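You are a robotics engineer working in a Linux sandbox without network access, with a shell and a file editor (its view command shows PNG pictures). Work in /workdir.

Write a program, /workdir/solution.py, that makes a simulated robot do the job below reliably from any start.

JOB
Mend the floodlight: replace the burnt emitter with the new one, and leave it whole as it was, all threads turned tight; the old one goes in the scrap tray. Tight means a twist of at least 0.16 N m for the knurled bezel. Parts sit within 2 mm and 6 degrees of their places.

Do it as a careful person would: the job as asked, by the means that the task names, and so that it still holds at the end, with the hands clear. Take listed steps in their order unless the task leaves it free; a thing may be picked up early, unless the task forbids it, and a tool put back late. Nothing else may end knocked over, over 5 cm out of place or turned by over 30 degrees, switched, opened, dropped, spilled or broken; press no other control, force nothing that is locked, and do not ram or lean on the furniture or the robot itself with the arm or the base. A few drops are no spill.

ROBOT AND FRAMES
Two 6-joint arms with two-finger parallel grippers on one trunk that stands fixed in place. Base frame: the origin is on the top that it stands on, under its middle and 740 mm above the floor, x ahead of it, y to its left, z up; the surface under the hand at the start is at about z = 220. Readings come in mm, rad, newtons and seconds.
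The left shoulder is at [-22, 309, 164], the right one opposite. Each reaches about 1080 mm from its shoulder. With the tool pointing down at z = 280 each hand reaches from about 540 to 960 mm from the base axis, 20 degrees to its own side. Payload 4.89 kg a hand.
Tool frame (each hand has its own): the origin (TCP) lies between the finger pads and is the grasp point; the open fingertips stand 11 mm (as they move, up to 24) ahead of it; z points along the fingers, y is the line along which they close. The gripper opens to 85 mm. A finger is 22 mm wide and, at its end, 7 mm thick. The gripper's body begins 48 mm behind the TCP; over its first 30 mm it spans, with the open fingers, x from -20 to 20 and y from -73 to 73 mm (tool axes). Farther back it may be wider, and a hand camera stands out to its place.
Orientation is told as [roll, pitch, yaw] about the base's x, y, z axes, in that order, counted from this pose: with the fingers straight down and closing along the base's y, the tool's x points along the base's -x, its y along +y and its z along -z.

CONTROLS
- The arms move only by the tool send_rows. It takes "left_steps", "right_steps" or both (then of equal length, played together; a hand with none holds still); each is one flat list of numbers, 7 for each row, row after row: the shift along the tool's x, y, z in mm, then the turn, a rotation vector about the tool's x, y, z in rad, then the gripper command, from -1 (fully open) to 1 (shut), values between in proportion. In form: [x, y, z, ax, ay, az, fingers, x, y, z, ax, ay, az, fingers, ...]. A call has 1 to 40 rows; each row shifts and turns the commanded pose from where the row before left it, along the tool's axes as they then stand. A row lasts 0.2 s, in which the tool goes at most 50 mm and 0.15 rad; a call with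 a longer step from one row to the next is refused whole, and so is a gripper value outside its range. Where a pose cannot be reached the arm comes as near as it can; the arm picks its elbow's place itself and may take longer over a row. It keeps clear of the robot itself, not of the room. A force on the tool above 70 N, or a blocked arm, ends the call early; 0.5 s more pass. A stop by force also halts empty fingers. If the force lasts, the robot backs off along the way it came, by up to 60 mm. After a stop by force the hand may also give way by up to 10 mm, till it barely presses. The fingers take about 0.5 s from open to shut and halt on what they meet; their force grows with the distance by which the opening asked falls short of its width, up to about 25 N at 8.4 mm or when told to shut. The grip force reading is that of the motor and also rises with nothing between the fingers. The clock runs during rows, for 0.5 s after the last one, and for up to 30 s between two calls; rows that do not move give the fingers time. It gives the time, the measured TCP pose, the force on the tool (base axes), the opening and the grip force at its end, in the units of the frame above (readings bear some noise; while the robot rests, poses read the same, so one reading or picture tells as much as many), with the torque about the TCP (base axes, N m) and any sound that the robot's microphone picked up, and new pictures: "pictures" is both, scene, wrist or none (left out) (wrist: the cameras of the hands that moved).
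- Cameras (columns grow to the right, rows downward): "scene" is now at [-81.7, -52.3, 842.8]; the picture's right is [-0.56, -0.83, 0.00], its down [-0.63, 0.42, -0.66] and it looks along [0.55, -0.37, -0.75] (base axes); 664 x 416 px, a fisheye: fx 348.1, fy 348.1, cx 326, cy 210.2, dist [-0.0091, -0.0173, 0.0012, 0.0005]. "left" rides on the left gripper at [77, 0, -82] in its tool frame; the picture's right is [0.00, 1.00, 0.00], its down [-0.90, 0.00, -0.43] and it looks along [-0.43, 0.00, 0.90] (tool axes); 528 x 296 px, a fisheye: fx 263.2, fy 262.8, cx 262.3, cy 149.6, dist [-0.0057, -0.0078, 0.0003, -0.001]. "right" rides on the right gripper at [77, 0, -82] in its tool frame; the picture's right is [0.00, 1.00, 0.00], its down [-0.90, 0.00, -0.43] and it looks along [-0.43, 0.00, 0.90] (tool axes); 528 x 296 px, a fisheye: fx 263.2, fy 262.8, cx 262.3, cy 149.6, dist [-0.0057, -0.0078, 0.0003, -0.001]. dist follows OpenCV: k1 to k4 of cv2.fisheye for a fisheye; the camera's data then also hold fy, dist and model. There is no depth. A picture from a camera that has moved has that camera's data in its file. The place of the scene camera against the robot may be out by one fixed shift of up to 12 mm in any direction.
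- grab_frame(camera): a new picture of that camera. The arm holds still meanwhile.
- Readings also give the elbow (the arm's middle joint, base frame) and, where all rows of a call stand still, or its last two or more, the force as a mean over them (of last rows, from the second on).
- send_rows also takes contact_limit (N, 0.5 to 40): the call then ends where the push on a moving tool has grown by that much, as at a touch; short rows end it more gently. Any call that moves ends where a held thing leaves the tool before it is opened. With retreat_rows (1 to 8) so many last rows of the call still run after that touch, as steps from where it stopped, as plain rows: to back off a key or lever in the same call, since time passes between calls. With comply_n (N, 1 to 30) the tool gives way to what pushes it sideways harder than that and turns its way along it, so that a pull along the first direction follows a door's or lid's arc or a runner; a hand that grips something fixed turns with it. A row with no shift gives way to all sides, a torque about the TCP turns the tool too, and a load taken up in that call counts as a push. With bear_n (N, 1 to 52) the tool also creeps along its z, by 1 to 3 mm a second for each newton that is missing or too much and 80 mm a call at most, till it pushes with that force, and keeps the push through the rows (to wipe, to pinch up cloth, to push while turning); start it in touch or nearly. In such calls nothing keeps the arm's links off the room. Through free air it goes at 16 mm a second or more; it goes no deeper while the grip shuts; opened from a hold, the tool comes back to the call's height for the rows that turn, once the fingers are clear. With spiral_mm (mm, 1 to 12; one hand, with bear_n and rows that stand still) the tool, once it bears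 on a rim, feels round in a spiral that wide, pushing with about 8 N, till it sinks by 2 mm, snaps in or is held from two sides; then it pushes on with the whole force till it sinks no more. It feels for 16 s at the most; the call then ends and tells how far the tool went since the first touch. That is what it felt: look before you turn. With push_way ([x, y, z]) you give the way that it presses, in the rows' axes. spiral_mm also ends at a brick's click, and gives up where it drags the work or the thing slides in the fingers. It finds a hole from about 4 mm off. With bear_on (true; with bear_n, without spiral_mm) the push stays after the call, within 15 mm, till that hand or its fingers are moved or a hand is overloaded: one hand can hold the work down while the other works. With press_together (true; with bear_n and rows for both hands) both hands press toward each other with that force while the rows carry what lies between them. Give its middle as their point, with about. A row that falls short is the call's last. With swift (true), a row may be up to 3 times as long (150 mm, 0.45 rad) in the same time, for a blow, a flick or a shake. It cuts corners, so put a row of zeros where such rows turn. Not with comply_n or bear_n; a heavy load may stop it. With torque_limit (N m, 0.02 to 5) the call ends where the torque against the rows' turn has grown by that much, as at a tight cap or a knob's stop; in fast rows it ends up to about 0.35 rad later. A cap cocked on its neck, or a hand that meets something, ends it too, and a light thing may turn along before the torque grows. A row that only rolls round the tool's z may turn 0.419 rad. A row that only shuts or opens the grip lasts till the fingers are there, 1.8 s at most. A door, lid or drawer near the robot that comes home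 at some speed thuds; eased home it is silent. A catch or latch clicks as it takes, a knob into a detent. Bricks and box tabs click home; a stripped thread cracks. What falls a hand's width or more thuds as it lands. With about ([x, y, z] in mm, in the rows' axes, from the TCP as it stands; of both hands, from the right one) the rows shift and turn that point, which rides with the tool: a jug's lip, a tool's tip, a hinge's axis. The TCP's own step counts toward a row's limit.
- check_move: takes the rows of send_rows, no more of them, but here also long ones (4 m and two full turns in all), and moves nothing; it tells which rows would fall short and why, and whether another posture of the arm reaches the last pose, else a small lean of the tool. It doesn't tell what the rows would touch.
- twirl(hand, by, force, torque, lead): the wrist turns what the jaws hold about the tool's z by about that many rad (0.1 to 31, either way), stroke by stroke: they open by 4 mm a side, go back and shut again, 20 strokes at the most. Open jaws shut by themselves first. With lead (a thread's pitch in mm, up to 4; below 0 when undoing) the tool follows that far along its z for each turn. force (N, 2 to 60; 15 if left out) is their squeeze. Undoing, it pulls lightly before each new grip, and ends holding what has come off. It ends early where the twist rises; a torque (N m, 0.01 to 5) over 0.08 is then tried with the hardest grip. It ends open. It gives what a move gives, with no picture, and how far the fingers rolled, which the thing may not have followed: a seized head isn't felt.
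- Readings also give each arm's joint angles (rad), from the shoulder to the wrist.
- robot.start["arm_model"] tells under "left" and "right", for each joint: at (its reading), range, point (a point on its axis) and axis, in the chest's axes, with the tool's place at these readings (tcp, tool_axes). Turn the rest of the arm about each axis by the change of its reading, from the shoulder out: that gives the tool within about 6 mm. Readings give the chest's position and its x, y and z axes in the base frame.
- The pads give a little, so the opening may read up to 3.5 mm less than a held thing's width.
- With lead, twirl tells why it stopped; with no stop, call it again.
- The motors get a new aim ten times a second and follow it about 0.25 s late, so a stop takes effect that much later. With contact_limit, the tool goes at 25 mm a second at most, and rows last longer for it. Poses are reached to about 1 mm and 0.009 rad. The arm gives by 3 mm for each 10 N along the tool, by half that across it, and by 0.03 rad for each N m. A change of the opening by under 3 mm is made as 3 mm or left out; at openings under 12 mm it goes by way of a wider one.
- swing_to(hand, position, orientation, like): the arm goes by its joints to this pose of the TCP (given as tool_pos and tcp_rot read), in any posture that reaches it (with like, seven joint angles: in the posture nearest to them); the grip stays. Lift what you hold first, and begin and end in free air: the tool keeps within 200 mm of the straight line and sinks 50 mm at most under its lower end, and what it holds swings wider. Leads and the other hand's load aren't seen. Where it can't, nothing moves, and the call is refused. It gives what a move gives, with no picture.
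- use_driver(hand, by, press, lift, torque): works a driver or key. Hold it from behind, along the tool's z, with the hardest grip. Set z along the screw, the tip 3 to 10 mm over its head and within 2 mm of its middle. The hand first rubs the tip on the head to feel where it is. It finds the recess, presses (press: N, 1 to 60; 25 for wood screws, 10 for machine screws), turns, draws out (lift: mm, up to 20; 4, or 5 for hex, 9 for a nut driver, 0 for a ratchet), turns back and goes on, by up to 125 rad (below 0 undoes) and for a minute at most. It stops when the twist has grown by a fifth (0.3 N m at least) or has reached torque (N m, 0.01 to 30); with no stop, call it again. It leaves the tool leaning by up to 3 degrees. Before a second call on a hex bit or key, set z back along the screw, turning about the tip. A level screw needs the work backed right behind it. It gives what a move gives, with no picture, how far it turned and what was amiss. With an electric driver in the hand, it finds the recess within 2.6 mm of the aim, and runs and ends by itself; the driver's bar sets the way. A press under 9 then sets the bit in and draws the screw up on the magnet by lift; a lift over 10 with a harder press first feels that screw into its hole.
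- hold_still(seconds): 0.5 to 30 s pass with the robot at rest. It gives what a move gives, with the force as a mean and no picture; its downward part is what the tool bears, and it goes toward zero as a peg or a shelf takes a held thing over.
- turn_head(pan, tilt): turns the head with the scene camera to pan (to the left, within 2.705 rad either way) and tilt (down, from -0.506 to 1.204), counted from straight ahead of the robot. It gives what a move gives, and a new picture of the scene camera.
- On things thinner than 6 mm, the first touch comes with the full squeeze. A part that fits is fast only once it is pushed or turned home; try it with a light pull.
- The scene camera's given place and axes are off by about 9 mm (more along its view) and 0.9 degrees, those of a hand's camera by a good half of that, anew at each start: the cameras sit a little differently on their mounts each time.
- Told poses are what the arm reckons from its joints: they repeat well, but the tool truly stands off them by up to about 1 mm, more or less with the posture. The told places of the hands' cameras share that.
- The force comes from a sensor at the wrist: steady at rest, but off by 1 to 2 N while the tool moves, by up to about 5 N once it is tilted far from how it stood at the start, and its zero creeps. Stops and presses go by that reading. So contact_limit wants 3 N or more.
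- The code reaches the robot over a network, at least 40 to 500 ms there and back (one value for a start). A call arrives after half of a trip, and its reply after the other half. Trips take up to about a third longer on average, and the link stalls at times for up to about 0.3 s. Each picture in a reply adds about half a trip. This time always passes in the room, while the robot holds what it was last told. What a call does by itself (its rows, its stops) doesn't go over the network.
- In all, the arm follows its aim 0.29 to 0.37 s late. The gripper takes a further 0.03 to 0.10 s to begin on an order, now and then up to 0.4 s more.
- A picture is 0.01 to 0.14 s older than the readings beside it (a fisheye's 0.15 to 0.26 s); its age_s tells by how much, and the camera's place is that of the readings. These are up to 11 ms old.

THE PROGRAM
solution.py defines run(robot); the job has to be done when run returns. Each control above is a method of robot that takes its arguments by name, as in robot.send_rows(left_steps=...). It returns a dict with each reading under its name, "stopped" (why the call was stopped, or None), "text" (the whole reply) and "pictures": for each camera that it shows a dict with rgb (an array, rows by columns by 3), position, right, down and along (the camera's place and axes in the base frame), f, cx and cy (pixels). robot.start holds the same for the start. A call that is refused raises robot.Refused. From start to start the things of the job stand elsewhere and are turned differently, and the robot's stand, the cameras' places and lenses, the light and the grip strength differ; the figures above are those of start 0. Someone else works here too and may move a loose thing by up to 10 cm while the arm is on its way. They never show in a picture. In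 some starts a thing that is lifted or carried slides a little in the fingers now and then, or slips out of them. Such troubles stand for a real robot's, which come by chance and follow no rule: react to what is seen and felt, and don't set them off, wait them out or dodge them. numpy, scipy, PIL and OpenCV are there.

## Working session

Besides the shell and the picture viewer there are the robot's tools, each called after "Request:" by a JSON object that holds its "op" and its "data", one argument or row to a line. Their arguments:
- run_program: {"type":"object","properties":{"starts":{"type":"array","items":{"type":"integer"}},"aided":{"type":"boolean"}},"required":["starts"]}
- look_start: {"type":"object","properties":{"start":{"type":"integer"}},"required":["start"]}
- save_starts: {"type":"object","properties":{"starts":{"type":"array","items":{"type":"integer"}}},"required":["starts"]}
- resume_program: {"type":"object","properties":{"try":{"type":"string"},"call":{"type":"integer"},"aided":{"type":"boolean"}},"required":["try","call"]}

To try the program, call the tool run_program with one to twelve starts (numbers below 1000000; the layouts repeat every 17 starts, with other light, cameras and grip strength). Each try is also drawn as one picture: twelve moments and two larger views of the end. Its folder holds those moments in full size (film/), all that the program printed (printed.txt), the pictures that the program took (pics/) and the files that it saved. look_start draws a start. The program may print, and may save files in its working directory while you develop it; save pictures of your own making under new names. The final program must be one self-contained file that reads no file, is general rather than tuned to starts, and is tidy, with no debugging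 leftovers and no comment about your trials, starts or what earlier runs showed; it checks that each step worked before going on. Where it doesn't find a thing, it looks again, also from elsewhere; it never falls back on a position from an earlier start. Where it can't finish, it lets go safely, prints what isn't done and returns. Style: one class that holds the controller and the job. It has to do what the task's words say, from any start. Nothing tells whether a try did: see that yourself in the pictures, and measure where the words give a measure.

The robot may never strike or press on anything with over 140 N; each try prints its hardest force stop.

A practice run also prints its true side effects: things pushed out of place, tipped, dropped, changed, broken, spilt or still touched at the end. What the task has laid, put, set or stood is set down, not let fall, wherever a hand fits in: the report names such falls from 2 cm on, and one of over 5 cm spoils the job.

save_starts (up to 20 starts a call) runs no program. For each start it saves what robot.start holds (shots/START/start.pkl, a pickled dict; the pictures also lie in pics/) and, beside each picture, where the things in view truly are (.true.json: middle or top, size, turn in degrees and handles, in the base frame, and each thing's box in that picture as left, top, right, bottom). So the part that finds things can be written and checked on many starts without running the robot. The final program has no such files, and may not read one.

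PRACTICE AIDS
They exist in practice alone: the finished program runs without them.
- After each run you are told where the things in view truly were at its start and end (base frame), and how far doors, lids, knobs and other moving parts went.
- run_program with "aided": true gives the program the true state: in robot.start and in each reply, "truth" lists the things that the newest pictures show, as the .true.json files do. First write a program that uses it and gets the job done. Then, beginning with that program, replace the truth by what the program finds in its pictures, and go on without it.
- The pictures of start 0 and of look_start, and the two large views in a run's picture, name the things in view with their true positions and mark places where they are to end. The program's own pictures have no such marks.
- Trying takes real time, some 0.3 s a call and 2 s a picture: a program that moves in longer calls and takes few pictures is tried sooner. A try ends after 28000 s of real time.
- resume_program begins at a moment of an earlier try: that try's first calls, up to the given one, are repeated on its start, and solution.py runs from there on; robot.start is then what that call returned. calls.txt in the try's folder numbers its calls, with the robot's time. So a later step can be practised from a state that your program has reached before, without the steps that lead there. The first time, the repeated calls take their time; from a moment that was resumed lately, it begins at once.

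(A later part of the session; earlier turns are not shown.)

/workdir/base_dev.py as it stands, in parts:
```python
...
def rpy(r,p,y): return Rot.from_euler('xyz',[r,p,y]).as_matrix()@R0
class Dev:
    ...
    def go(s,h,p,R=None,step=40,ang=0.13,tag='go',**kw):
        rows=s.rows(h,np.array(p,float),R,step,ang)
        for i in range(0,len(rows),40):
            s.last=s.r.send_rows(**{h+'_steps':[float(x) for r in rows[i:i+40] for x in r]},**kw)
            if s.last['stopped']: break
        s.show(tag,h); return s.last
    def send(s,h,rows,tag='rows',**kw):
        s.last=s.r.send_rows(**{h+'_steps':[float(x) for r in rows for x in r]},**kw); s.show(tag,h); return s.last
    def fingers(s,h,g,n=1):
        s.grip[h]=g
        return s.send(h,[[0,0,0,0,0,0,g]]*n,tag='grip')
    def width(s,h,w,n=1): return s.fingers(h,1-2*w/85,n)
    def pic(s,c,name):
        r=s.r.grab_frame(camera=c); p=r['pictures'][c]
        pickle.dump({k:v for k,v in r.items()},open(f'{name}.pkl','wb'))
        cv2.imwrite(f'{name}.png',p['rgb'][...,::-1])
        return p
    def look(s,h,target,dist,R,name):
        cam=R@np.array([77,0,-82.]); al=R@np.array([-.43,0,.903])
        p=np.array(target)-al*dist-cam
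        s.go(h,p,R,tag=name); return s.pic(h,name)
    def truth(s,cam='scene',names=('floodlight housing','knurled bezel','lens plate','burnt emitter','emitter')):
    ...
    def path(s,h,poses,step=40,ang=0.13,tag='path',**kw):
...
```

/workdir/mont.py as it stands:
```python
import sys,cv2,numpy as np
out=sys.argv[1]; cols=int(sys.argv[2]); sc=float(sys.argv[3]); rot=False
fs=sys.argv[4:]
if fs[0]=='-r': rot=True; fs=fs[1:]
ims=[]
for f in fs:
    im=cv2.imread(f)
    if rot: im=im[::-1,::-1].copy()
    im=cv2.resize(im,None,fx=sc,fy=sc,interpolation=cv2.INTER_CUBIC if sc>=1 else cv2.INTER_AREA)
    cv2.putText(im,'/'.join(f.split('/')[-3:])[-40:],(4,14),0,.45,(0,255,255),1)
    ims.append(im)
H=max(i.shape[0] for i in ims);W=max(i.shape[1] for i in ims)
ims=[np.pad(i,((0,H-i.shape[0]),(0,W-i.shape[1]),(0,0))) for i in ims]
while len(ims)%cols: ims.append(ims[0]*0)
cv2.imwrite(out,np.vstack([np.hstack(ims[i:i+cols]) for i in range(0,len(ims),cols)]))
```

Request:
{"op": "run_program", "data": {
  "starts": [3],
  "aided": true
}}

```text
start 3: the program ran to its end; ended at 142 s after 61 calls; force stops 0; side effects: flood bezel is still touched; picture: runs/012_start3/film.png
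truly, at the start (base frame, mm): floodlight housing middle [177.0, -162.0, 39.0], turned -89.0 degrees; emitter middle [185.0, -282.0, 8.0], turned -73.0 degrees; lens plate middle [177.0, -162.0, 78.0], turned -89.0 degrees; knurled bezel middle [177.0, -162.0, 72.0], turned -89.0 degrees; burnt emitter middle [177.0, -162.0, 77.0], turned -89.0 degrees; flood scrap top [246.0, -416.0, 4.0], turned -87.0 degrees; leaflet middle [461.0, -281.0, 133.0], turned -91.0 degrees; ribbed block middle [248.0, -30.0, 8.0], turned -90.0 degrees; scrap tray middle [246.0, -416.0, 14.0], turned -87.0 degrees; leaflet middle [487.0, 290.0, 133.0], turned -90.0 degrees; ribbed block middle [138.0, -30.0, 8.0], turned -90.0 degrees
truly, at the end (base frame, mm): floodlight housing middle [178.0, -162.0, 39.0], turned -85.0 degrees; emitter middle [185.0, -282.0, 8.0], turned -73.0 degrees; lens plate middle [177.0, -162.0, 78.0], turned -85.0 degrees; knurled bezel middle [178.0, -162.0, 130.0], turned -79.0 degrees; burnt emitter middle [177.0, -162.0, 77.0], turned -85.0 degrees; flood scrap top [246.0, -416.0, 4.0], turned -87.0 degrees; ribbed block middle [138.0, -30.0, 8.0], turned -90.0 degrees; ribbed block middle [248.0, -30.0, 8.0], turned -90.0 degrees; white keypad middle [28.0, -105.0, 8.0], turned -89.0 degrees; scrap tray middle [246.0, -416.0, 14.0], turned -87.0 degrees; leaflet middle [461.0, -281.0, 133.0], turned -91.0 degrees
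[2.482, -0.548, 0.0, 1.686, 1.136, 1.571, -0.677]
      T flood [178, -162, 39] y-88 t0 | knurl [178, -162, 72] y-49 t0
turn [176.9, -162.4, 83.0] yaw -1.382 F [-1.2, 0.6, 5.3] Tz -0.04 w 59.9 
      T flood [177, -163, 39] y-88 t0 | knurl [177, -163, 72] y102 t0
pull [176.9, -162.1, 88.0] yaw -1.379 F [-0.8, 0.1, -4.5] Tz -0.01 w 59.9 
turn [176.8, -161.6, 83.9] yaw -1.384 F [-1.4, 0.6, 5.3] Tz -0.05 w 59.6 
      T flood [177, -162, 39] y-88 t0 | knurl [177, -162, 73] y-109 t0
pull [177.1, -162.1, 89.9] yaw -1.384 F [-0.1, 0.8, -4.3] Tz -0.01 w 59.6 
turn [176.5, -161.7, 84.6] yaw -1.38 F [-1.8, 1.9, 6.8] Tz -0.05 w 59.6 
      T flood [177, -163, 39] y-88 t0 | knurl [177, -163, 74] y41 t0
pull [177.2, -162.1, 89.3] yaw -1.38 F [0.1, 0.2, -4.5] Tz -0.02 w 59.1 
turn [177.2, -162.1, 86.1] yaw -1.384 F [1.6, -0.3, 7.3] Tz -0.05 w 59.9 
      T flood [177, -162, 39] y-87 t0 | knurl [177, -162, 74] y-169 t0
pull [176.9, -161.6, 89.9] yaw -1.382 F [0.1, -0.9, -4.5] Tz -0.02 w 59.9 
turn [176.8, -162.0, 86.1] yaw -1.384 F [0.6, 1.3, 5.5] Tz -0.03 w 59.6 
      T flood [177, -162, 39] y-87 t0 | knurl [177, -162, 75] y-19 t0
pull [176.8, -161.8, 90.7] yaw -1.383 F [0.1, 0.6, -4.8] Tz -0.01 w 59.6 
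turn [176.5, -161.9, 84.8] yaw -1.382 F [-0.4, 1.5, 5.8] Tz -0.05 w 59.6 
      T flood [177, -163, 39] y-86 t0 | knurl [177, -163, 75] y131 t0
pull [176.8, -161.9, 90.6] yaw -1.382 F [-0.6, -0.2, -4.0] Tz -0.01 w 59.6 
turn [177.5, -162.1, 85.7] yaw -1.377 F [1.5, -0.7, 5.2] Tz -0.03 w 59.9 
      T flood [178, -162, 39] y-85 t0 | knurl [177, -162, 76] y-79 t0
pull [176.4, -161.8, 91.1] yaw -1.377 F [0.1, 0.2, -0.3] Tz -0.01 w 59.9 
go [177.7, -161.7, 140.1] yaw -1.377 F [-0.4, 0.0, -0.5] Tz -0.02 w 59.9 
      T flood [178, -162, 39] y-85 t0 | emitt [185, -282, 8] y-73 t0 | lens [177, -162, 78] y-85 t0 | knurl [178, -162, 130] y-79 t0 | burnt [177, -162, 77] y-85 t0
```

```bash
cd /workdir; cat base_dev.py > solution.py; cat >> solution.py <<'E'
def run(robot):
    d=Dev(robot); h='left'; d.grip[h]=1
    P=np.array([177.5,-162,0.])
    R=rpy(0,0,-1.57)
    d.pic(h,'hb')
    d.path(h,[([290,-160,140],R),([290,-160,40],R)])
    d.go(h,[290,-160,18],R,contact_limit=4)
    d.width(h,72)
    d.go(h,[290,-160,140],R); d.fingers(h,-1)
    def looks(n,z):
        d.path(h,[(P+[0,0,150],R)])
        d.look(h,P+[0,0,z],135,R,n+'0')
        d.look(h,P+[0,0,z],135,rpy(0,0.4,-1.57),n+'1')
        d.look(h,P+[0,0,z],135,rpy(0,0,-3.14),n+'2')
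        d.look(h,P+[0,0,z-5],145,rpy(0,-0.5,-3.14+1.57),n+'3')
        d.path(h,[(P+[0,0,150],R)])
    d.show0=d.show; d.show=lambda *a:None
    looks('lens',83)
    d.width(h,60)
    d.go(h,P+[0,0,96],R)
    d.fingers(h,1); d.show0('lens',h)
    d.go(h,P+[0,0,140],R); d.show0('lift',h); d.truth(h); d.pic(h,'hl')
    d.path(h,[([290,-90,140],R),([290,-90,35],R)])
    d.go(h,[290,-90,15],R,contact_limit=4); d.show0('down',h)
    d.width(h,62)
    d.go(h,[290,-90,140],R); d.fingers(h,-1)
    looks('old',72)
    d.width(h,24)
    d.go(h,P+[0,0,99],R)
    d.fingers(h,1); d.show0('stub',h)
    d.go(h,P+[0,0,140],R); d.show0('lift',h); d.truth(h); d.pic(h,'ho')
    d.path(h,[([246,-416,140],R),([246,-416,45],R)])
    d.go(h,[246,-416,25],R,contact_limit=4); d.show0('down',h)
    d.width(h,24)
    d.go(h,[246,-416,140],R); d.fingers(h,-1)
    looks('pins',70)
    E=np.array([185,-282,3.])
    d.path(h,[(E+[0,0,150],R)])
    R=rpy(0,0,-3.14)
    d.path(h,[(E+[0,0,150],R)])
    d.look(h,E,130,R,'new0')
    d.look(h,E,130,rpy(0,0.4,-3.14),'new1')
    d.path(h,[(E+[0,0,150],R)])
    d.truth(h)
E
```

```text
(no output)
```

Request:
{"op": "resume_program", "data": {
  "try": "012_start3",
  "call": 59,
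  "aided": true
}}

```text
start 3: the program ran to its end; ended at 248 s after 66 calls; force stops 0; side effects: none; picture: runs/013_start3/film.png
truly, at the start (base frame, mm): floodlight housing middle [177.0, -162.0, 39.0], turned -89.0 degrees; emitter middle [185.0, -282.0, 8.0], turned -73.0 degrees; lens plate middle [177.0, -162.0, 78.0], turned -89.0 degrees; knurled bezel middle [177.0, -162.0, 72.0], turned -89.0 degrees; burnt emitter middle [177.0, -162.0, 77.0], turned -89.0 degrees; flood scrap top [246.0, -416.0, 4.0], turned -87.0 degrees; leaflet middle [461.0, -281.0, 133.0], turned -91.0 degrees; ribbed block middle [248.0, -30.0, 8.0], turned -90.0 degrees; scrap tray middle [246.0, -416.0, 14.0], turned -87.0 degrees; leaflet middle [487.0, 290.0, 133.0], turned -90.0 degrees; ribbed block middle [138.0, -30.0, 8.0], turned -90.0 degrees
truly, at the end (base frame, mm): floodlight housing middle [178.0, -162.0, 39.0], turned -85.0 degrees; emitter middle [117.0, -234.0, 8.0], turned -70.0 degrees; lens plate middle [291.0, -91.0, 9.0], turned -85.0 degrees; knurled bezel middle [290.0, -161.0, 16.0], turned -96.0 degrees; burnt emitter middle [291.0, -91.0, 8.0], turned -85.0 degrees; flood scrap top [236.0, -416.0, 4.0], turned -87.0 degrees; scrap tray middle [236.0, -416.0, 14.0], turned -87.0 degrees; leaflet middle [461.0, -281.0, 133.0], turned -91.0 degrees; white keypad middle [28.0, -105.0, 8.0], turned -89.0 degrees; ribbed block middle [138.0, -30.0, 8.0], turned -90.0 degrees; ribbed block middle [248.0, -30.0, 8.0], turned -90.0 degrees
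path [290.0, -160.3, 40.8] yaw -1.571 F [0.1, 0.1, 0.4] Tz 0.01 w 59.6 
go [290.1, -160.7, 26.1] yaw -1.571 F [-0.4, 0.2, 0.9] Tz 0.01 w 59.6 stopped in row 1 (left hand): the force on the tool changed by as much as was asked; the commanded pose now lies on the row's line, as far along as the tool got
grip [290.1, -160.7, 26.1] yaw -1.571 F [-0.2, 0.3, 0.2] Tz 0.0 w 72.8 
go [289.4, -160.2, 140.2] yaw -1.571 F [-0.5, -0.1, -0.5] Tz -0.01 w 72.8 
grip [289.4, -160.3, 140.1] yaw -1.571 F [-0.8, -0.2, -0.6] Tz -0.01 w 85.1 
lens [176.8, -162.4, 96.0] yaw -1.569 F [0.6, 0.0, 1.4] Tz 0.01 w 47.6 
lift [177.8, -161.9, 139.2] yaw -1.569 F [-0.9, 0.0, -0.4] Tz -0.01 w 47.6 
      T flood [178, -162, 39] y-85 t0 | emitt [185, -282, 8] y-73 t0 | lens [178, -162, 122] y-85 t0 | knurl [290, -161, 16] y-96 t0 | burnt [178, -162, 121] y-85 t0
down [290.9, -91.0, 26.5] yaw -1.569 F [-0.1, -0.2, 1.0] Tz 0.01 w 47.6 stopped in row 1 (left hand): the force on the tool changed by as much as was asked; the commanded pose now lies on the row's line, as far along as the tool got
stub [177.6, -162.0, 98.9] yaw -1.569 F [-0.1, 0.2, 0.0] Tz 0.01 w 0.0 
lift [177.8, -162.0, 140.0] yaw -1.569 F [-0.1, 0.4, 0.0] Tz -0.02 w 0.0 
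      T flood [178, -162, 39] y-85 t0 | emitt [185, -282, 8] y-73 t0 | lens [291, -91, 9] y-85 t0 | knurl [290, -161, 16] y-96 t0 | burnt [291, -91, 8] y-85 t0
down [246.5, -415.9, 27.6] yaw -1.569 F [-0.4, -0.6, 1.3] Tz 0.01 w 0.0 stopped in row 1 (left hand): the force on the tool changed by as much as was asked; the commanded pose now lies on the row's line, as far along as the tool got
      T flood [178, -162, 39] y-85 t0 | emitt [117, -234, 8] y-70 t0 | lens [291, -91, 9] y-85 t0 | knurl [290, -161, 16] y-96 t0 | burnt [291, -91, 8] y-85 t0
```

```bash
cd /workdir; cat > crop.py <<'E'
import sys,cv2,numpy as np
out=sys.argv[1]; cols=int(sys.argv[2]); sc=float(sys.argv[3]); x0,y0,x1,y1=map(int,sys.argv[4].split(','))
ims=[]
for f in sys.argv[5:]:
    im=cv2.imread(f)[y0:y1,x0:x1]
    im=cv2.resize(im,None,fx=sc,fy=sc,interpolation=cv2.INTER_CUBIC)
    cv2.putText(im,'/'.join(f.replace('//','/').split('/')[-2:])[-40:],(4,14),0,.45,(0,255,255),1)
    ims.append(im)
while len(ims)%cols: ims.append(ims[0]*0)
cv2.imwrite(out,np.vstack([np.hstack(ims[i:i+cols]) for i in range(0,len(ims),cols)]))
E
r=runs/013_start3; python3 crop.py v/a.png 4 2.6 185,75,340,230 $r/lens{0,1,2,3}.png $r/pins{0,1,2,3}.png;  python3 mont.py v/b.png 2 1.4 $r/{hb,hl,new0,new1}.png
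```

```text
(no output)
```

View /workdir/v/a.png

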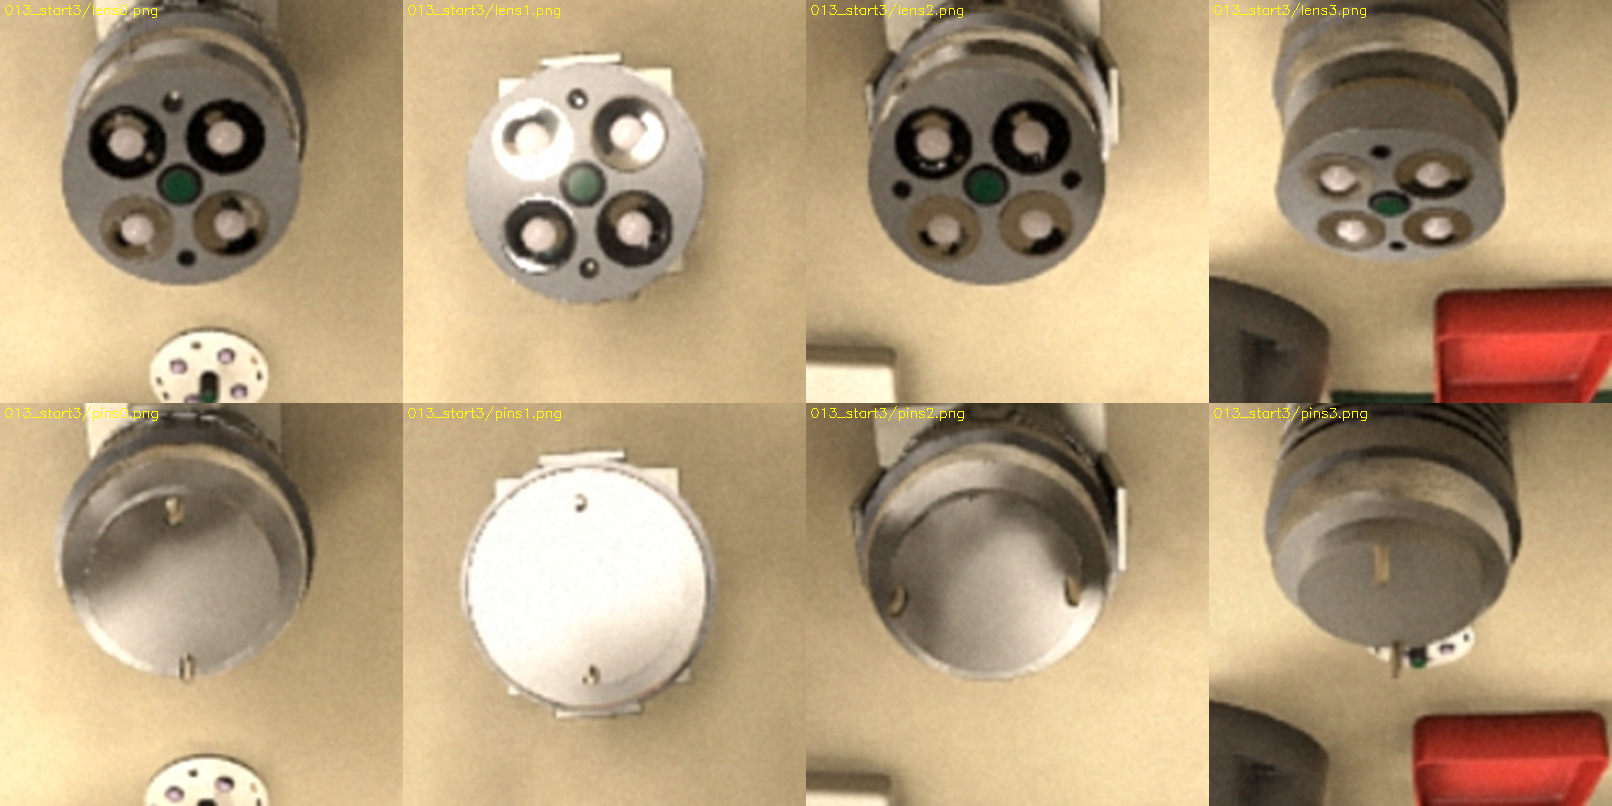

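View /workdir/v/b.png

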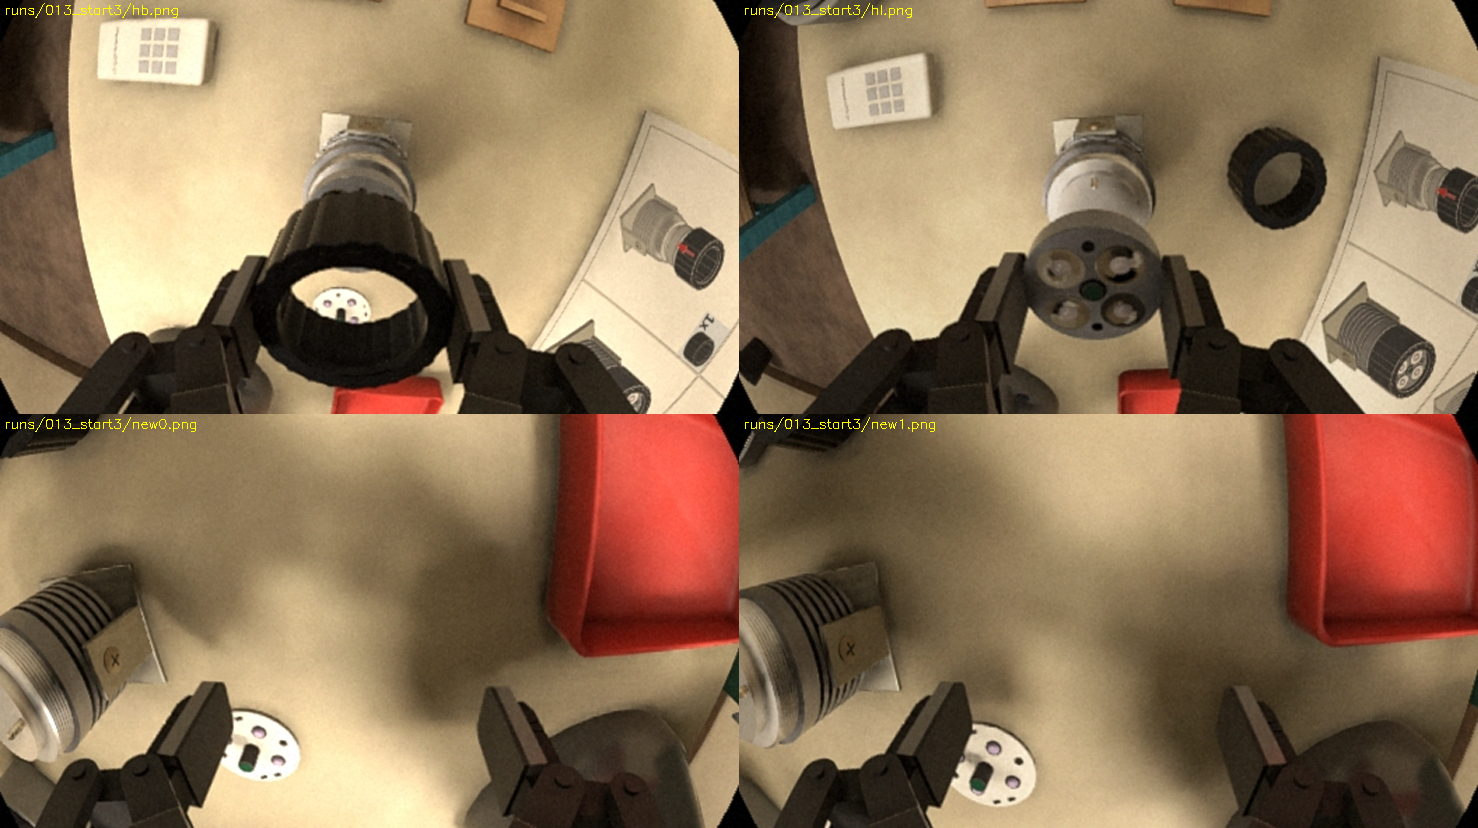

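```bash
cd /workdir; cat base_dev.py > solution.py; cat >> solution.py <<'E'
def run(robot):
    d=Dev(robot); h='left'; d.grip[h]=-1
    P=np.array([177.5,-162,0.])
    R=rpy(0,0,-1.57)
    d.show0=d.show; d.show=lambda *a:None
    d.path(h,[(P+[0,0,150],R)])
    N=('floodlight housing','lens plate','burnt emitter')
    d.width(h,60)
    d.go(h,P+[0,0,100],R)
    d.width(h,43); d.show0('lens',h)
    for i in range(8):
        d.send(h,[[0,0,-1.5,0,0,0,d.grip[h]]]+[[0,0,0,0,0,0,d.grip[h]]]*2); d.show0('up',h); d.truth(h,names=N)
    d.go(h,P+[0,0,140],R); d.show0('lift',h); d.truth(h,names=N); d.pic(h,'hl')
    robot.hold_still(seconds=5); d.truth(h,names=N)
E
grep -n "" runs/013_start3/calls.txt | sed -n 58,70p
```

```text
58:58 138.9 s send_rows
59:59 140.3 s send_rows
60:60 140.8 s grab_frame
61:61 143.2 s send_rows
62:62 145.0 s send_rows
63:63 146.6 s send_rows
64:64 148.2 s send_rows
65:65 149.6 s send_rows
66:66 151.3 s send_rows
67:67 152.6 s send_rows
68:68 153.1 s grab_frame
69:69 155.0 s send_rows
70:70 155.5 s grab_frame
```

Request:
{"op": "resume_program", "data": {
  "try": "013_start3",
  "call": 65,
  "aided": true
}}

```text
start 3: the program ran to its end; ended at 182 s after 25 calls; force stops 0; side effects: flood lenses is still touched; flood burnt does not stay where it was left; picture: runs/014_start3/film.png
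truly, at the start (base frame, mm): floodlight housing middle [177.0, -162.0, 39.0], turned -89.0 degrees; emitter middle [185.0, -282.0, 8.0], turned -73.0 degrees; lens plate middle [177.0, -162.0, 78.0], turned -89.0 degrees; knurled bezel middle [177.0, -162.0, 72.0], turned -89.0 degrees; burnt emitter middle [177.0, -162.0, 77.0], turned -89.0 degrees; flood scrap top [246.0, -416.0, 4.0], turned -87.0 degrees; leaflet middle [461.0, -281.0, 133.0], turned -91.0 degrees; ribbed block middle [248.0, -30.0, 8.0], turned -90.0 degrees; scrap tray middle [246.0, -416.0, 14.0], turned -87.0 degrees; leaflet middle [487.0, 290.0, 133.0], turned -90.0 degrees; ribbed block middle [138.0, -30.0, 8.0], turned -90.0 degrees
truly, at the end (base frame, mm): floodlight housing middle [178.0, -162.0, 39.0], turned -85.0 degrees; emitter middle [185.0, -282.0, 8.0], turned -73.0 degrees; lens plate middle [177.0, -163.0, 118.0], turned -85.0 degrees; knurled bezel middle [290.0, -161.0, 16.0], turned -90.0 degrees; burnt emitter middle [177.0, -163.0, 117.0], turned -85.0 degrees; flood scrap top [246.0, -416.0, 4.0], turned -87.0 degrees; ribbed block middle [138.0, -30.0, 8.0], turned -90.0 degrees; ribbed block middle [248.0, -30.0, 8.0], turned -90.0 degrees; white keypad middle [28.0, -105.0, 8.0], turned -89.0 degrees; scrap tray middle [246.0, -416.0, 14.0], turned -87.0 degrees; leaflet middle [461.0, -281.0, 133.0], turned -91.0 degrees
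lens [178.0, -162.0, 100.3] yaw -1.571 F [-0.4, -0.2, 1.4] Tz 0.0 w 47.6 
up [178.1, -161.8, 101.6] yaw -1.571 F [-0.7, -0.1, 0.6] Tz -0.01 w 47.6 
      T flood [178, -162, 39] y-85 t0 | lens [178, -162, 79] y-85 t0 | burnt [178, -162, 78] y-85 t0
up [177.8, -161.9, 103.7] yaw -1.571 F [0.0, 0.2, 0.3] Tz 0.0 w 47.6 
      T flood [178, -162, 39] y-85 t0 | lens [178, -162, 81] y-85 t0 | burnt [178, -162, 80] y-85 t0
up [177.8, -162.0, 104.2] yaw -1.571 F [-0.4, 0.0, -0.2] Tz 0.0 w 47.6 
      T flood [178, -162, 39] y-85 t0 | lens [178, -162, 82] y-85 t0 | burnt [178, -162, 81] y-85 t0
up [177.9, -162.0, 106.2] yaw -1.571 F [-0.4, -0.2, -0.5] Tz -0.01 w 47.6 
      T flood [178, -162, 39] y-85 t0 | lens [178, -162, 83] y-85 t0 | burnt [178, -162, 82] y-85 t0
up [178.0, -161.8, 107.8] yaw -1.571 F [-0.1, -0.6, -0.4] Tz -0.01 w 47.6 
      T flood [178, -162, 39] y-85 t0 | lens [178, -162, 85] y-85 t0 | burnt [178, -162, 84] y-85 t0
up [177.9, -161.9, 109.2] yaw -1.571 F [0.0, 0.1, -0.3] Tz -0.01 w 47.6 
      T flood [178, -162, 39] y-85 t0 | lens [178, -162, 86] y-85 t0 | burnt [178, -162, 85] y-85 t0
up [177.6, -161.8, 111.1] yaw -1.571 F [0.2, 0.7, -0.5] Tz 0.0 w 47.6 
      T flood [178, -162, 39] y-85 t0 | lens [178, -162, 88] y-85 t0 | burnt [178, -162, 87] y-85 t0
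up [177.9, -161.9, 111.9] yaw -1.571 F [0.0, 0.7, -0.7] Tz -0.01 w 47.6 
      T flood [178, -162, 39] y-85 t0 | lens [178, -162, 89] y-85 t0 | burnt [178, -162, 88] y-85 t0
lift [177.1, -162.6, 140.3] yaw -1.571 F [0.1, 0.7, -0.2] Tz -0.01 w 47.6 
      T flood [178, -162, 39] y-85 t0 | lens [177, -163, 118] y-85 t0 | burnt [177, -163, 117] y-85 t0
      T flood [178, -162, 39] y-85 t0 | lens [177, -163, 117] y-85 t0 | burnt [177, -163, 117] y-85 t0
```

```bash
cd /workdir; cat base_dev.py > solution.py; cat >> solution.py <<'E'
def run(robot):
    d=Dev(robot); h='left'; d.grip[h]=1
    P=np.array([177.5,-162,0.])
    R=rpy(0,0,-1.57)
    N=('floodlight housing','lens plate','burnt emitter')
    d.fingers(h,1)
    for i in range(3):
        robot.hold_still(seconds=30); d.truth(h,names=N)
    d.go(h,[260,-60,200],R)
    B=np.array([60,-420.])
    poses=[]
    for a in np.linspace(3.0,0.9,8):
        poses.append(([B[0]+270*np.cos(a),B[1]+270*np.sin(a),450],rpy(0,0,a-3.0-3.126)))
    d.show=lambda *a:None
    d.go(h,[300,60,200],R)
    d.path('right',poses)
    print(d.last['right_joint angles'],d.last['right_tool_pos'],d.last['right_tcp_rot'])
    Rr=rpy(0,-1.25,1.3)
    tgt=np.array([300,60,178.])
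    d.look('right',tgt,200,Rr,'side0'); print(d.last['text'][-300:])
    d.look('right',tgt,160,Rr,'side1'); print(d.last['text'][-300:])
    for k in range(3):
        d.send(h,[[0,0,-60,0,0,0,1],[0]*6+[1],[0,0,60,0,0,0,1],[0]*6+[1]],swift=True); d.truth(h,names=N)
    d.pic('right','side2')
E
```

```text
(no output)
```

Request:
{"op": "resume_program", "data": {
  "try": "014_start3",
  "call": 86,
  "aided": true
}}

```text
start 3: the program ran to its end; ended at 293 s after 21 calls; force stops 0; side effects: none; picture: runs/015_start3/film.png
truly, at the start (base frame, mm): floodlight housing middle [177.0, -162.0, 39.0], turned -89.0 degrees; emitter middle [185.0, -282.0, 8.0], turned -73.0 degrees; lens plate middle [177.0, -162.0, 78.0], turned -89.0 degrees; knurled bezel middle [177.0, -162.0, 72.0], turned -89.0 degrees; burnt emitter middle [177.0, -162.0, 77.0], turned -89.0 degrees; flood scrap top [246.0, -416.0, 4.0], turned -87.0 degrees; leaflet middle [461.0, -281.0, 133.0], turned -91.0 degrees; ribbed block middle [248.0, -30.0, 8.0], turned -90.0 degrees; scrap tray middle [246.0, -416.0, 14.0], turned -87.0 degrees; leaflet middle [487.0, 290.0, 133.0], turned -90.0 degrees; ribbed block middle [138.0, -30.0, 8.0], turned -90.0 degrees
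truly, at the end (base frame, mm): floodlight housing middle [178.0, -162.0, 39.0], turned -85.0 degrees; emitter middle [185.0, -282.0, 8.0], turned -73.0 degrees; lens plate middle [201.0, 62.0, 6.0], turned -96.0 degrees; knurled bezel middle [290.0, -161.0, 16.0], turned -90.0 degrees; ribbed block middle [248.0, -30.0, 8.0], turned -90.0 degrees; ribbed block middle [138.0, -30.0, 8.0], turned -90.0 degrees; leaflet middle [487.0, 290.0, 133.0], turned -90.0 degrees; leaflet middle [461.0, -281.0, 133.0], turned -91.0 degrees; blue balun carton middle [208.0, 290.0, 8.0], turned -86.0 degrees; white keypad middle [28.0, -105.0, 8.0], turned -89.0 degrees; scrap tray middle [246.0, -416.0, 14.0], turned -87.0 degrees
grip [177.4, -162.5, 140.2] yaw -1.571 F [0.3, 0.6, -0.3] Tz -0.02 w 47.6 
      T flood [178, -162, 39] y-85 t0 | lens [177, -163, 117] y-85 t0 | burnt [132, -290, 8] y35 t0
      T flood [178, -162, 39] y-85 t0 | lens [177, -163, 117] y-85 t0 | burnt [132, -290, 8] y35 t0
      T flood [178, -162, 39] y-85 t0 | lens [177, -163, 117] y-85 t0 | burnt [132, -290, 8] y35 t0
go [259.2, -59.7, 199.7] yaw -1.562 F [0.0, -1.4, 0.3] Tz -0.01 w 47.6 
[0.38, -0.548, 0.0, 1.682, 1.133, 1.571, -0.681] [227.4, -208.7, 450.1] [0.002, 0.002, 1.059]
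as far as the arm can: row 9 (row 9: the arm would meet the robot's body; short by 13.0 mm and 0.052 rad)
right joints allow a turn about the tool's z of: [3.665, -2.269]
chest position: [0.1, 0.1, 164.1]
chest axes: [[1.0, 0.0, 0.0], [0.0, 1.0, 0.0], [0.0, 0.0, 1.0]]
head pan, tilt: [-0.792, 1.185]
as far as the arm can: row 1 (row 1: the arm would meet the robot's body; short by 34.0 mm and 0.087 rad)
right joints allow a turn about the tool's z of: [3.665, -2.269]
chest position: [0.1, 0.1, 164.1]
chest axes: [[1.0, 0.0, 0.0], [0.0, 1.0, 0.0], [0.0, 0.0, 1.0]]
head pan, tilt: [-0.792, 1.185]
      T flood [178, -162, 39] y-85 t0 | lens [301, 60, 177] y-85 t0
      T flood [178, -162, 39] y-85 t0 | lens [201, 62, 6] y-96 t180
      T flood [178, -162, 39] y-85 t0 | lens [201, 62, 6] y-96 t180
```

```bash
cd /workdir; cat base_dev.py > solution.py; cat >> solution.py <<'E'
def run(robot):
    d=Dev(robot); h='left'; d.grip[h]=-1
    P=np.array([177.5,-162,0.])
    R=rpy(0,0,-1.57)
    d.show0=d.show; d.show=lambda *a:None
    d.path(h,[(P+[0,0,150],R)])
    N=('lens plate','burnt emitter')
    d.width(h,60)
    d.go(h,P+[0,0,96],R)
    d.pic(h,'p00')
    d.fingers(h,1); d.show0('lens',h)
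    d.pic(h,'p01')
    d.send(h,[[0,0,-3.5,0,0,0,d.grip[h]]]*2); d.show0('up',h); d.truth(h,names=N)
    for i in range(14):
        d.pic(h,f'p{i+2:02d}')
        r=robot.hold_still(seconds=5); print(r['clock'],r['left_mean force'],end=''); d.truth(h,names=N)
E
```

```text
(no output)
```

Request:
{"op": "resume_program", "data": {
  "try": "013_start3",
  "call": 65,
  "aided": true
}}

```text
start 3: the program ran to its end; ended at 258 s after 50 calls; force stops 0; side effects: flood lenses is still touched; picture: runs/016_start3/film.png
truly, at the start (base frame, mm): floodlight housing middle [177.0, -162.0, 39.0], turned -89.0 degrees; emitter middle [185.0, -282.0, 8.0], turned -73.0 degrees; lens plate middle [177.0, -162.0, 78.0], turned -89.0 degrees; knurled bezel middle [177.0, -162.0, 72.0], turned -89.0 degrees; burnt emitter middle [177.0, -162.0, 77.0], turned -89.0 degrees; flood scrap top [246.0, -416.0, 4.0], turned -87.0 degrees; leaflet middle [461.0, -281.0, 133.0], turned -91.0 degrees; ribbed block middle [248.0, -30.0, 8.0], turned -90.0 degrees; scrap tray middle [246.0, -416.0, 14.0], turned -87.0 degrees; leaflet middle [487.0, 290.0, 133.0], turned -90.0 degrees; ribbed block middle [138.0, -30.0, 8.0], turned -90.0 degrees
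truly, at the end (base frame, mm): floodlight housing middle [178.0, -162.0, 39.0], turned -85.0 degrees; emitter middle [185.0, -282.0, 8.0], turned -73.0 degrees; lens plate middle [178.0, -162.0, 84.0], turned -85.0 degrees; knurled bezel middle [290.0, -161.0, 16.0], turned -90.0 degrees; burnt emitter middle [178.0, -162.0, 77.0], turned -85.0 degrees; flood scrap top [246.0, -416.0, 4.0], turned -87.0 degrees; ribbed block middle [138.0, -30.0, 8.0], turned -90.0 degrees; ribbed block middle [248.0, -30.0, 8.0], turned -90.0 degrees; white keypad middle [28.0, -105.0, 8.0], turned -89.0 degrees; scrap tray middle [246.0, -416.0, 14.0], turned -87.0 degrees; leaflet middle [461.0, -281.0, 133.0], turned -91.0 degrees
lens [178.0, -162.3, 96.5] yaw -1.571 F [-0.1, 0.2, 0.5] Tz 0.0 w 47.6 
up [177.9, -162.2, 103.3] yaw -1.571 F [0.2, -0.2, -0.3] Tz -0.01 w 47.6 
      T lens [178, -162, 84] y-85 t0 | burnt [178, -162, 84] y-85 t0
166.0 [0.06, -0.23, -0.57]      T lens [178, -162, 84] y-85 t0 | burnt [178, -162, 83] y-85 t0
173.0 [0.04, -0.2, -0.5]      T lens [178, -162, 84] y-85 t0 | burnt [178, -162, 83] y-85 t0
180.0 [0.14, -0.27, -0.54]      T lens [178, -162, 84] y-85 t0 | burnt [178, -162, 83] y-85 t0
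187.1 [0.06, -0.31, -0.59]      T lens [178, -162, 84] y-85 t0 | burnt [178, -162, 83] y-85 t0
194.0 [-0.08, -0.34, -0.55]      T lens [178, -162, 84] y-85 t0 | burnt [178, -162, 83] y-85 t0
201.2 [-0.03, -0.33, -0.45]      T lens [178, -162, 84] y-85 t0 | burnt [178, -162, 77] y-85 t0
208.2 [-0.07, -0.38, -0.29]      T lens [178, -162, 84] y-85 t0 | burnt [178, -162, 77] y-85 t0
215.2 [-0.16, -0.43, -0.27]      T lens [178, -162, 84] y-85 t0 | burnt [178, -162, 77] y-85 t0
222.2 [-0.13, -0.4, -0.31]      T lens [178, -162, 84] y-85 t0 | burnt [178, -162, 77] y-85 t0
229.2 [-0.07, -0.26, -0.32]      T lens [178, -162, 84] y-85 t0 | burnt [178, -162, 77] y-85 t0
236.3 [-0.09, -0.29, -0.29]      T lens [178, -162, 84] y-85 t0 | burnt [178, -162, 77] y-85 t0
243.3 [-0.07, -0.32, -0.26]      T lens [178, -162, 84] y-85 t0 | burnt [178, -162, 77] y-85 t0
250.3 [-0.1, -0.36, -0.21]      T lens [178, -162, 84] y-85 t0 | burnt [178, -162, 77] y-85 t0
257.3 [-0.1, -0.38, -0.21]      T lens [178, -162, 84] y-85 t0 | burnt [178, -162, 77] y-85 t0
```

```bash
cd /workdir; r=$(ls -d runs/*/ | tail -1); python3 crop.py v/a.png 4 2.6 190,115,340,250 $r/p{00,01,02,03,04,06,09,15}.png
```

```text
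(no output)
```

View /workdir/v/a.png

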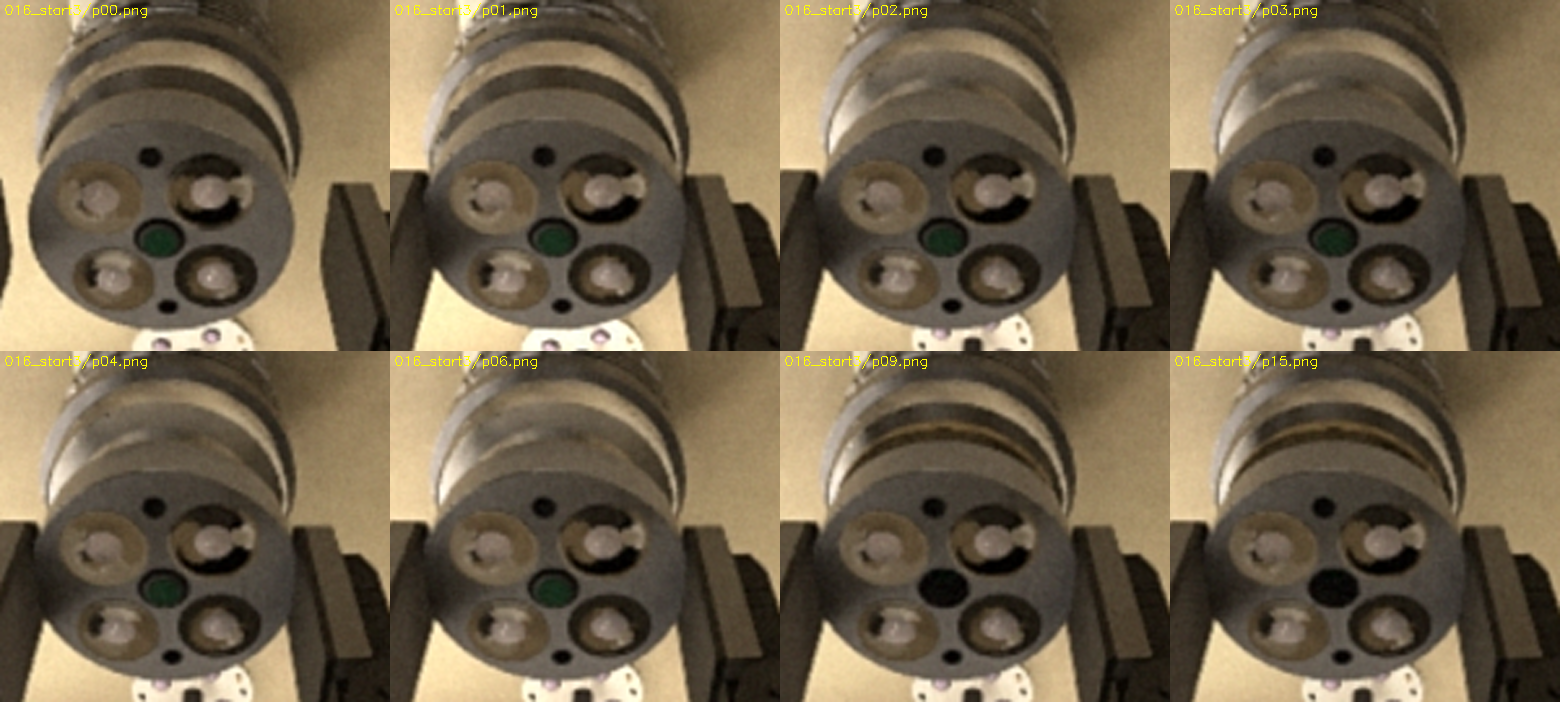

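```bash
cd /workdir; cat base_dev.py > solution.py; cat >> solution.py <<'E'
def run(robot):
    d=Dev(robot); h='left'; d.grip[h]=-1
    P=np.array([177.5,-162,0.])
    R=rpy(0,0,-1.57)
    d.show0=d.show; d.show=lambda *a:None
    d.path(h,[(P+[0,0,150],R)])
    N=('floodlight housing','lens plate','burnt emitter')
    for lift,amp in ((4,0.06),(7.3,0.08),(7.3,0.08)):
        d.width(h,60)
        d.go(h,P+[0,0,96],R)
        d.fingers(h,1); d.show0('lens',h)
        d.send(h,[[0,0,-lift/2,0,0,0,d.grip[h]]]*2); d.show0('up',h); d.truth(h,names=N)
        for i in range(3):
            d.send(h,[[0,0,0,0,0,amp,1],[0]*6+[1],[0,0,0,0,0,-amp,1],[0,0,0,0,0,-amp,1],[0]*6+[1],[0,0,0,0,0,amp,1]]); d.show0('wig',h); t=d.truth(h,names=N)
        d.go(h,P+[0,0,95],R,contact_limit=5); d.show0('back',h); d.truth(h,names=N)
E
```

```text
(no output)
```

Request:
{"op": "resume_program", "data": {
  "try": "013_start3",
  "call": 65,
  "aided": true
}}

```text
start 3: the program ran to its end; ended at 204 s after 40 calls; force stops 0; side effects: flood lenses is still touched; picture: runs/017_start3/film.png
truly, at the start (base frame, mm): floodlight housing middle [177.0, -162.0, 39.0], turned -89.0 degrees; emitter middle [185.0, -282.0, 8.0], turned -73.0 degrees; lens plate middle [177.0, -162.0, 78.0], turned -89.0 degrees; knurled bezel middle [177.0, -162.0, 72.0], turned -89.0 degrees; burnt emitter middle [177.0, -162.0, 77.0], turned -89.0 degrees; flood scrap top [246.0, -416.0, 4.0], turned -87.0 degrees; leaflet middle [461.0, -281.0, 133.0], turned -91.0 degrees; ribbed block middle [248.0, -30.0, 8.0], turned -90.0 degrees; scrap tray middle [246.0, -416.0, 14.0], turned -87.0 degrees; leaflet middle [487.0, 290.0, 133.0], turned -90.0 degrees; ribbed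 block middle [138.0, -30.0, 8.0], turned -90.0 degrees
truly, at the end (base frame, mm): floodlight housing middle [178.0, -163.0, 39.0], turned -84.0 degrees; emitter middle [185.0, -282.0, 8.0], turned -73.0 degrees; lens plate middle [178.0, -162.0, 77.0], turned -83.0 degrees; knurled bezel middle [290.0, -161.0, 16.0], turned -90.0 degrees; burnt emitter middle [177.0, -163.0, 76.0], turned -85.0 degrees; flood scrap top [246.0, -416.0, 4.0], turned -87.0 degrees; ribbed block middle [138.0, -30.0, 8.0], turned -90.0 degrees; ribbed block middle [248.0, -30.0, 8.0], turned -90.0 degrees; white keypad middle [28.0, -105.0, 8.0], turned -89.0 degrees; scrap tray middle [246.0, -416.0, 14.0], turned -87.0 degrees; leaflet middle [461.0, -281.0, 133.0], turned -91.0 degrees
8, -162, 39] y-84 t0 | lens [178, -162, 81] y-85 t0 | burnt [178, -162, 80] y-85 t0
wig [177.8, -162.2, 100.4] yaw -1.564 F [-0.2, 0.1, -0.1] Tz -0.01 w 47.6 
      T flood [178, -162, 39] y-84 t0 | lens [178, -162, 81] y-85 t0 | burnt [178, -162, 80] y-85 t0
wig [177.7, -162.3, 100.2] yaw -1.566 F [-0.6, -0.1, -0.2] Tz -0.01 w 47.6 
      T flood [178, -163, 39] y-84 t0 | lens [178, -162, 81] y-85 t0 | burnt [178, -162, 80] y-85 t0
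back [177.6, -162.2, 96.3] yaw -1.571 F [-0.4, 0.4, 3.3] Tz 0.02 w 47.6 
      T flood [178, -163, 39] y-84 t0 | lens [178, -162, 77] y-85 t0 | burnt [178, -162, 76] y-85 t0
lens [177.0, -161.5, 95.3] yaw -1.569 F [0.3, 0.4, 0.3] Tz 0.0 w 47.6 
up [177.0, -161.5, 102.9] yaw -1.569 F [-0.1, -0.1, -0.5] Tz -0.02 w 47.6 
      T flood [178, -163, 39] y-84 t0 | lens [177, -163, 85] y-83 t1 | burnt [177, -162, 77] y-85 t0
wig [177.0, -161.6, 102.6] yaw -1.564 F [0.1, -0.3, -0.3] Tz 0.0 w 47.6 
      T flood [178, -163, 39] y-84 t0 | lens [177, -163, 85] y-83 t1 | burnt [177, -162, 77] y-85 t0
wig [177.0, -161.6, 102.4] yaw -1.569 F [-0.2, -0.1, -0.3] Tz -0.02 w 47.6 
      T flood [178, -163, 39] y-84 t0 | lens [177, -163, 85] y-83 t1 | burnt [177, -162, 77] y-85 t0
wig [177.0, -161.7, 102.7] yaw -1.564 F [-0.9, 0.5, -0.6] Tz -0.01 w 47.6 
      T flood [178, -163, 39] y-84 t0 | lens [177, -163, 85] y-83 t1 | burnt [177, -162, 77] y-85 t0
back [177.7, -162.3, 95.2] yaw -1.573 F [0.2, 0.9, -0.2] Tz 0.0 w 47.6 
      T flood [178, -163, 39] y-84 t0 | lens [178, -163, 78] y-84 t1 | burnt [177, -163, 76] y-85 t0
lens [177.4, -162.4, 96.3] yaw -1.573 F [-0.1, 0.3, 0.8] Tz 0.01 w 47.6 
up [177.4, -162.4, 102.8] yaw -1.573 F [0.2, -0.3, -0.4] Tz -0.02 w 47.6 
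      T flood [178, -163, 39] y-84 t0 | lens [178, -163, 84] y-84 t0 | burnt [177, -163, 76] y-85 t0
wig [177.6, -162.2, 103.0] yaw -1.567 F [-0.7, -0.1, 0.4] Tz 0.0 w 47.6 
      T flood [178, -163, 39] y-84 t0 | lens [178, -163, 84] y-83 t0 | burnt [177, -163, 76] y-85 t0
wig [177.6, -162.2, 103.1] yaw -1.571 F [0.6, -0.3, -0.4] Tz 0.0 w 47.6 
      T flood [178, -163, 39] y-84 t0 | lens [178, -163, 84] y-84 t0 | burnt [177, -163, 76] y-85 t0
wig [177.5, -162.3, 103.0] yaw -1.568 F [0.5, 0.0, 0.1] Tz 0.0 w 47.6 
      T flood [178, -163, 39] y-84 t0 | lens [178, -163, 84] y-83 t0 | burnt [177, -163, 76] y-85 t0
back [177.8, -161.4, 96.0] yaw -1.568 F [-0.5, 0.4, 3.2] Tz 0.01 w 47.6 
      T flood [178, -163, 39] y-84 t0 | lens [178, -162, 77] y-83 t0 | burnt [177, -163, 76] y-85 t0
```

```bash
cd /workdir; cat base_dev.py > solution.py; cat >> solution.py <<'E'
def run(robot):
    d=Dev(robot); h='left'; d.grip[h]=-1
    P=np.array([177.5,-162,0.])
    R=rpy(0,0,-1.57)
    d.show0=d.show; d.show=lambda *a:None
    d.path(h,[(P+[0,0,150],R)])
    N=('floodlight housing','lens plate','burnt emitter')
    d.width(h,60)
    d.go(h,P+[0,0,96],R)
    d.fingers(h,1); d.show0('lens',h)
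    d.send(h,[[0,0,-7.3/2,0,0,0,d.grip[h]]]*2); d.show0('up',h); d.truth(h,names=N)
    for a in (0.1,-0.2,0.1):
        d.send(h,[[0,0,0,0,0,a/2,1]]*2); d.show0('wig',h); t=d.truth(h,names=N)
    for a in (1.5,-3,1.5):
        d.send(h,[[a,0,0,0,0,0,1]]); d.show0('wig',h); t=d.truth(h,names=N)
E
```

```text
(no output)
```

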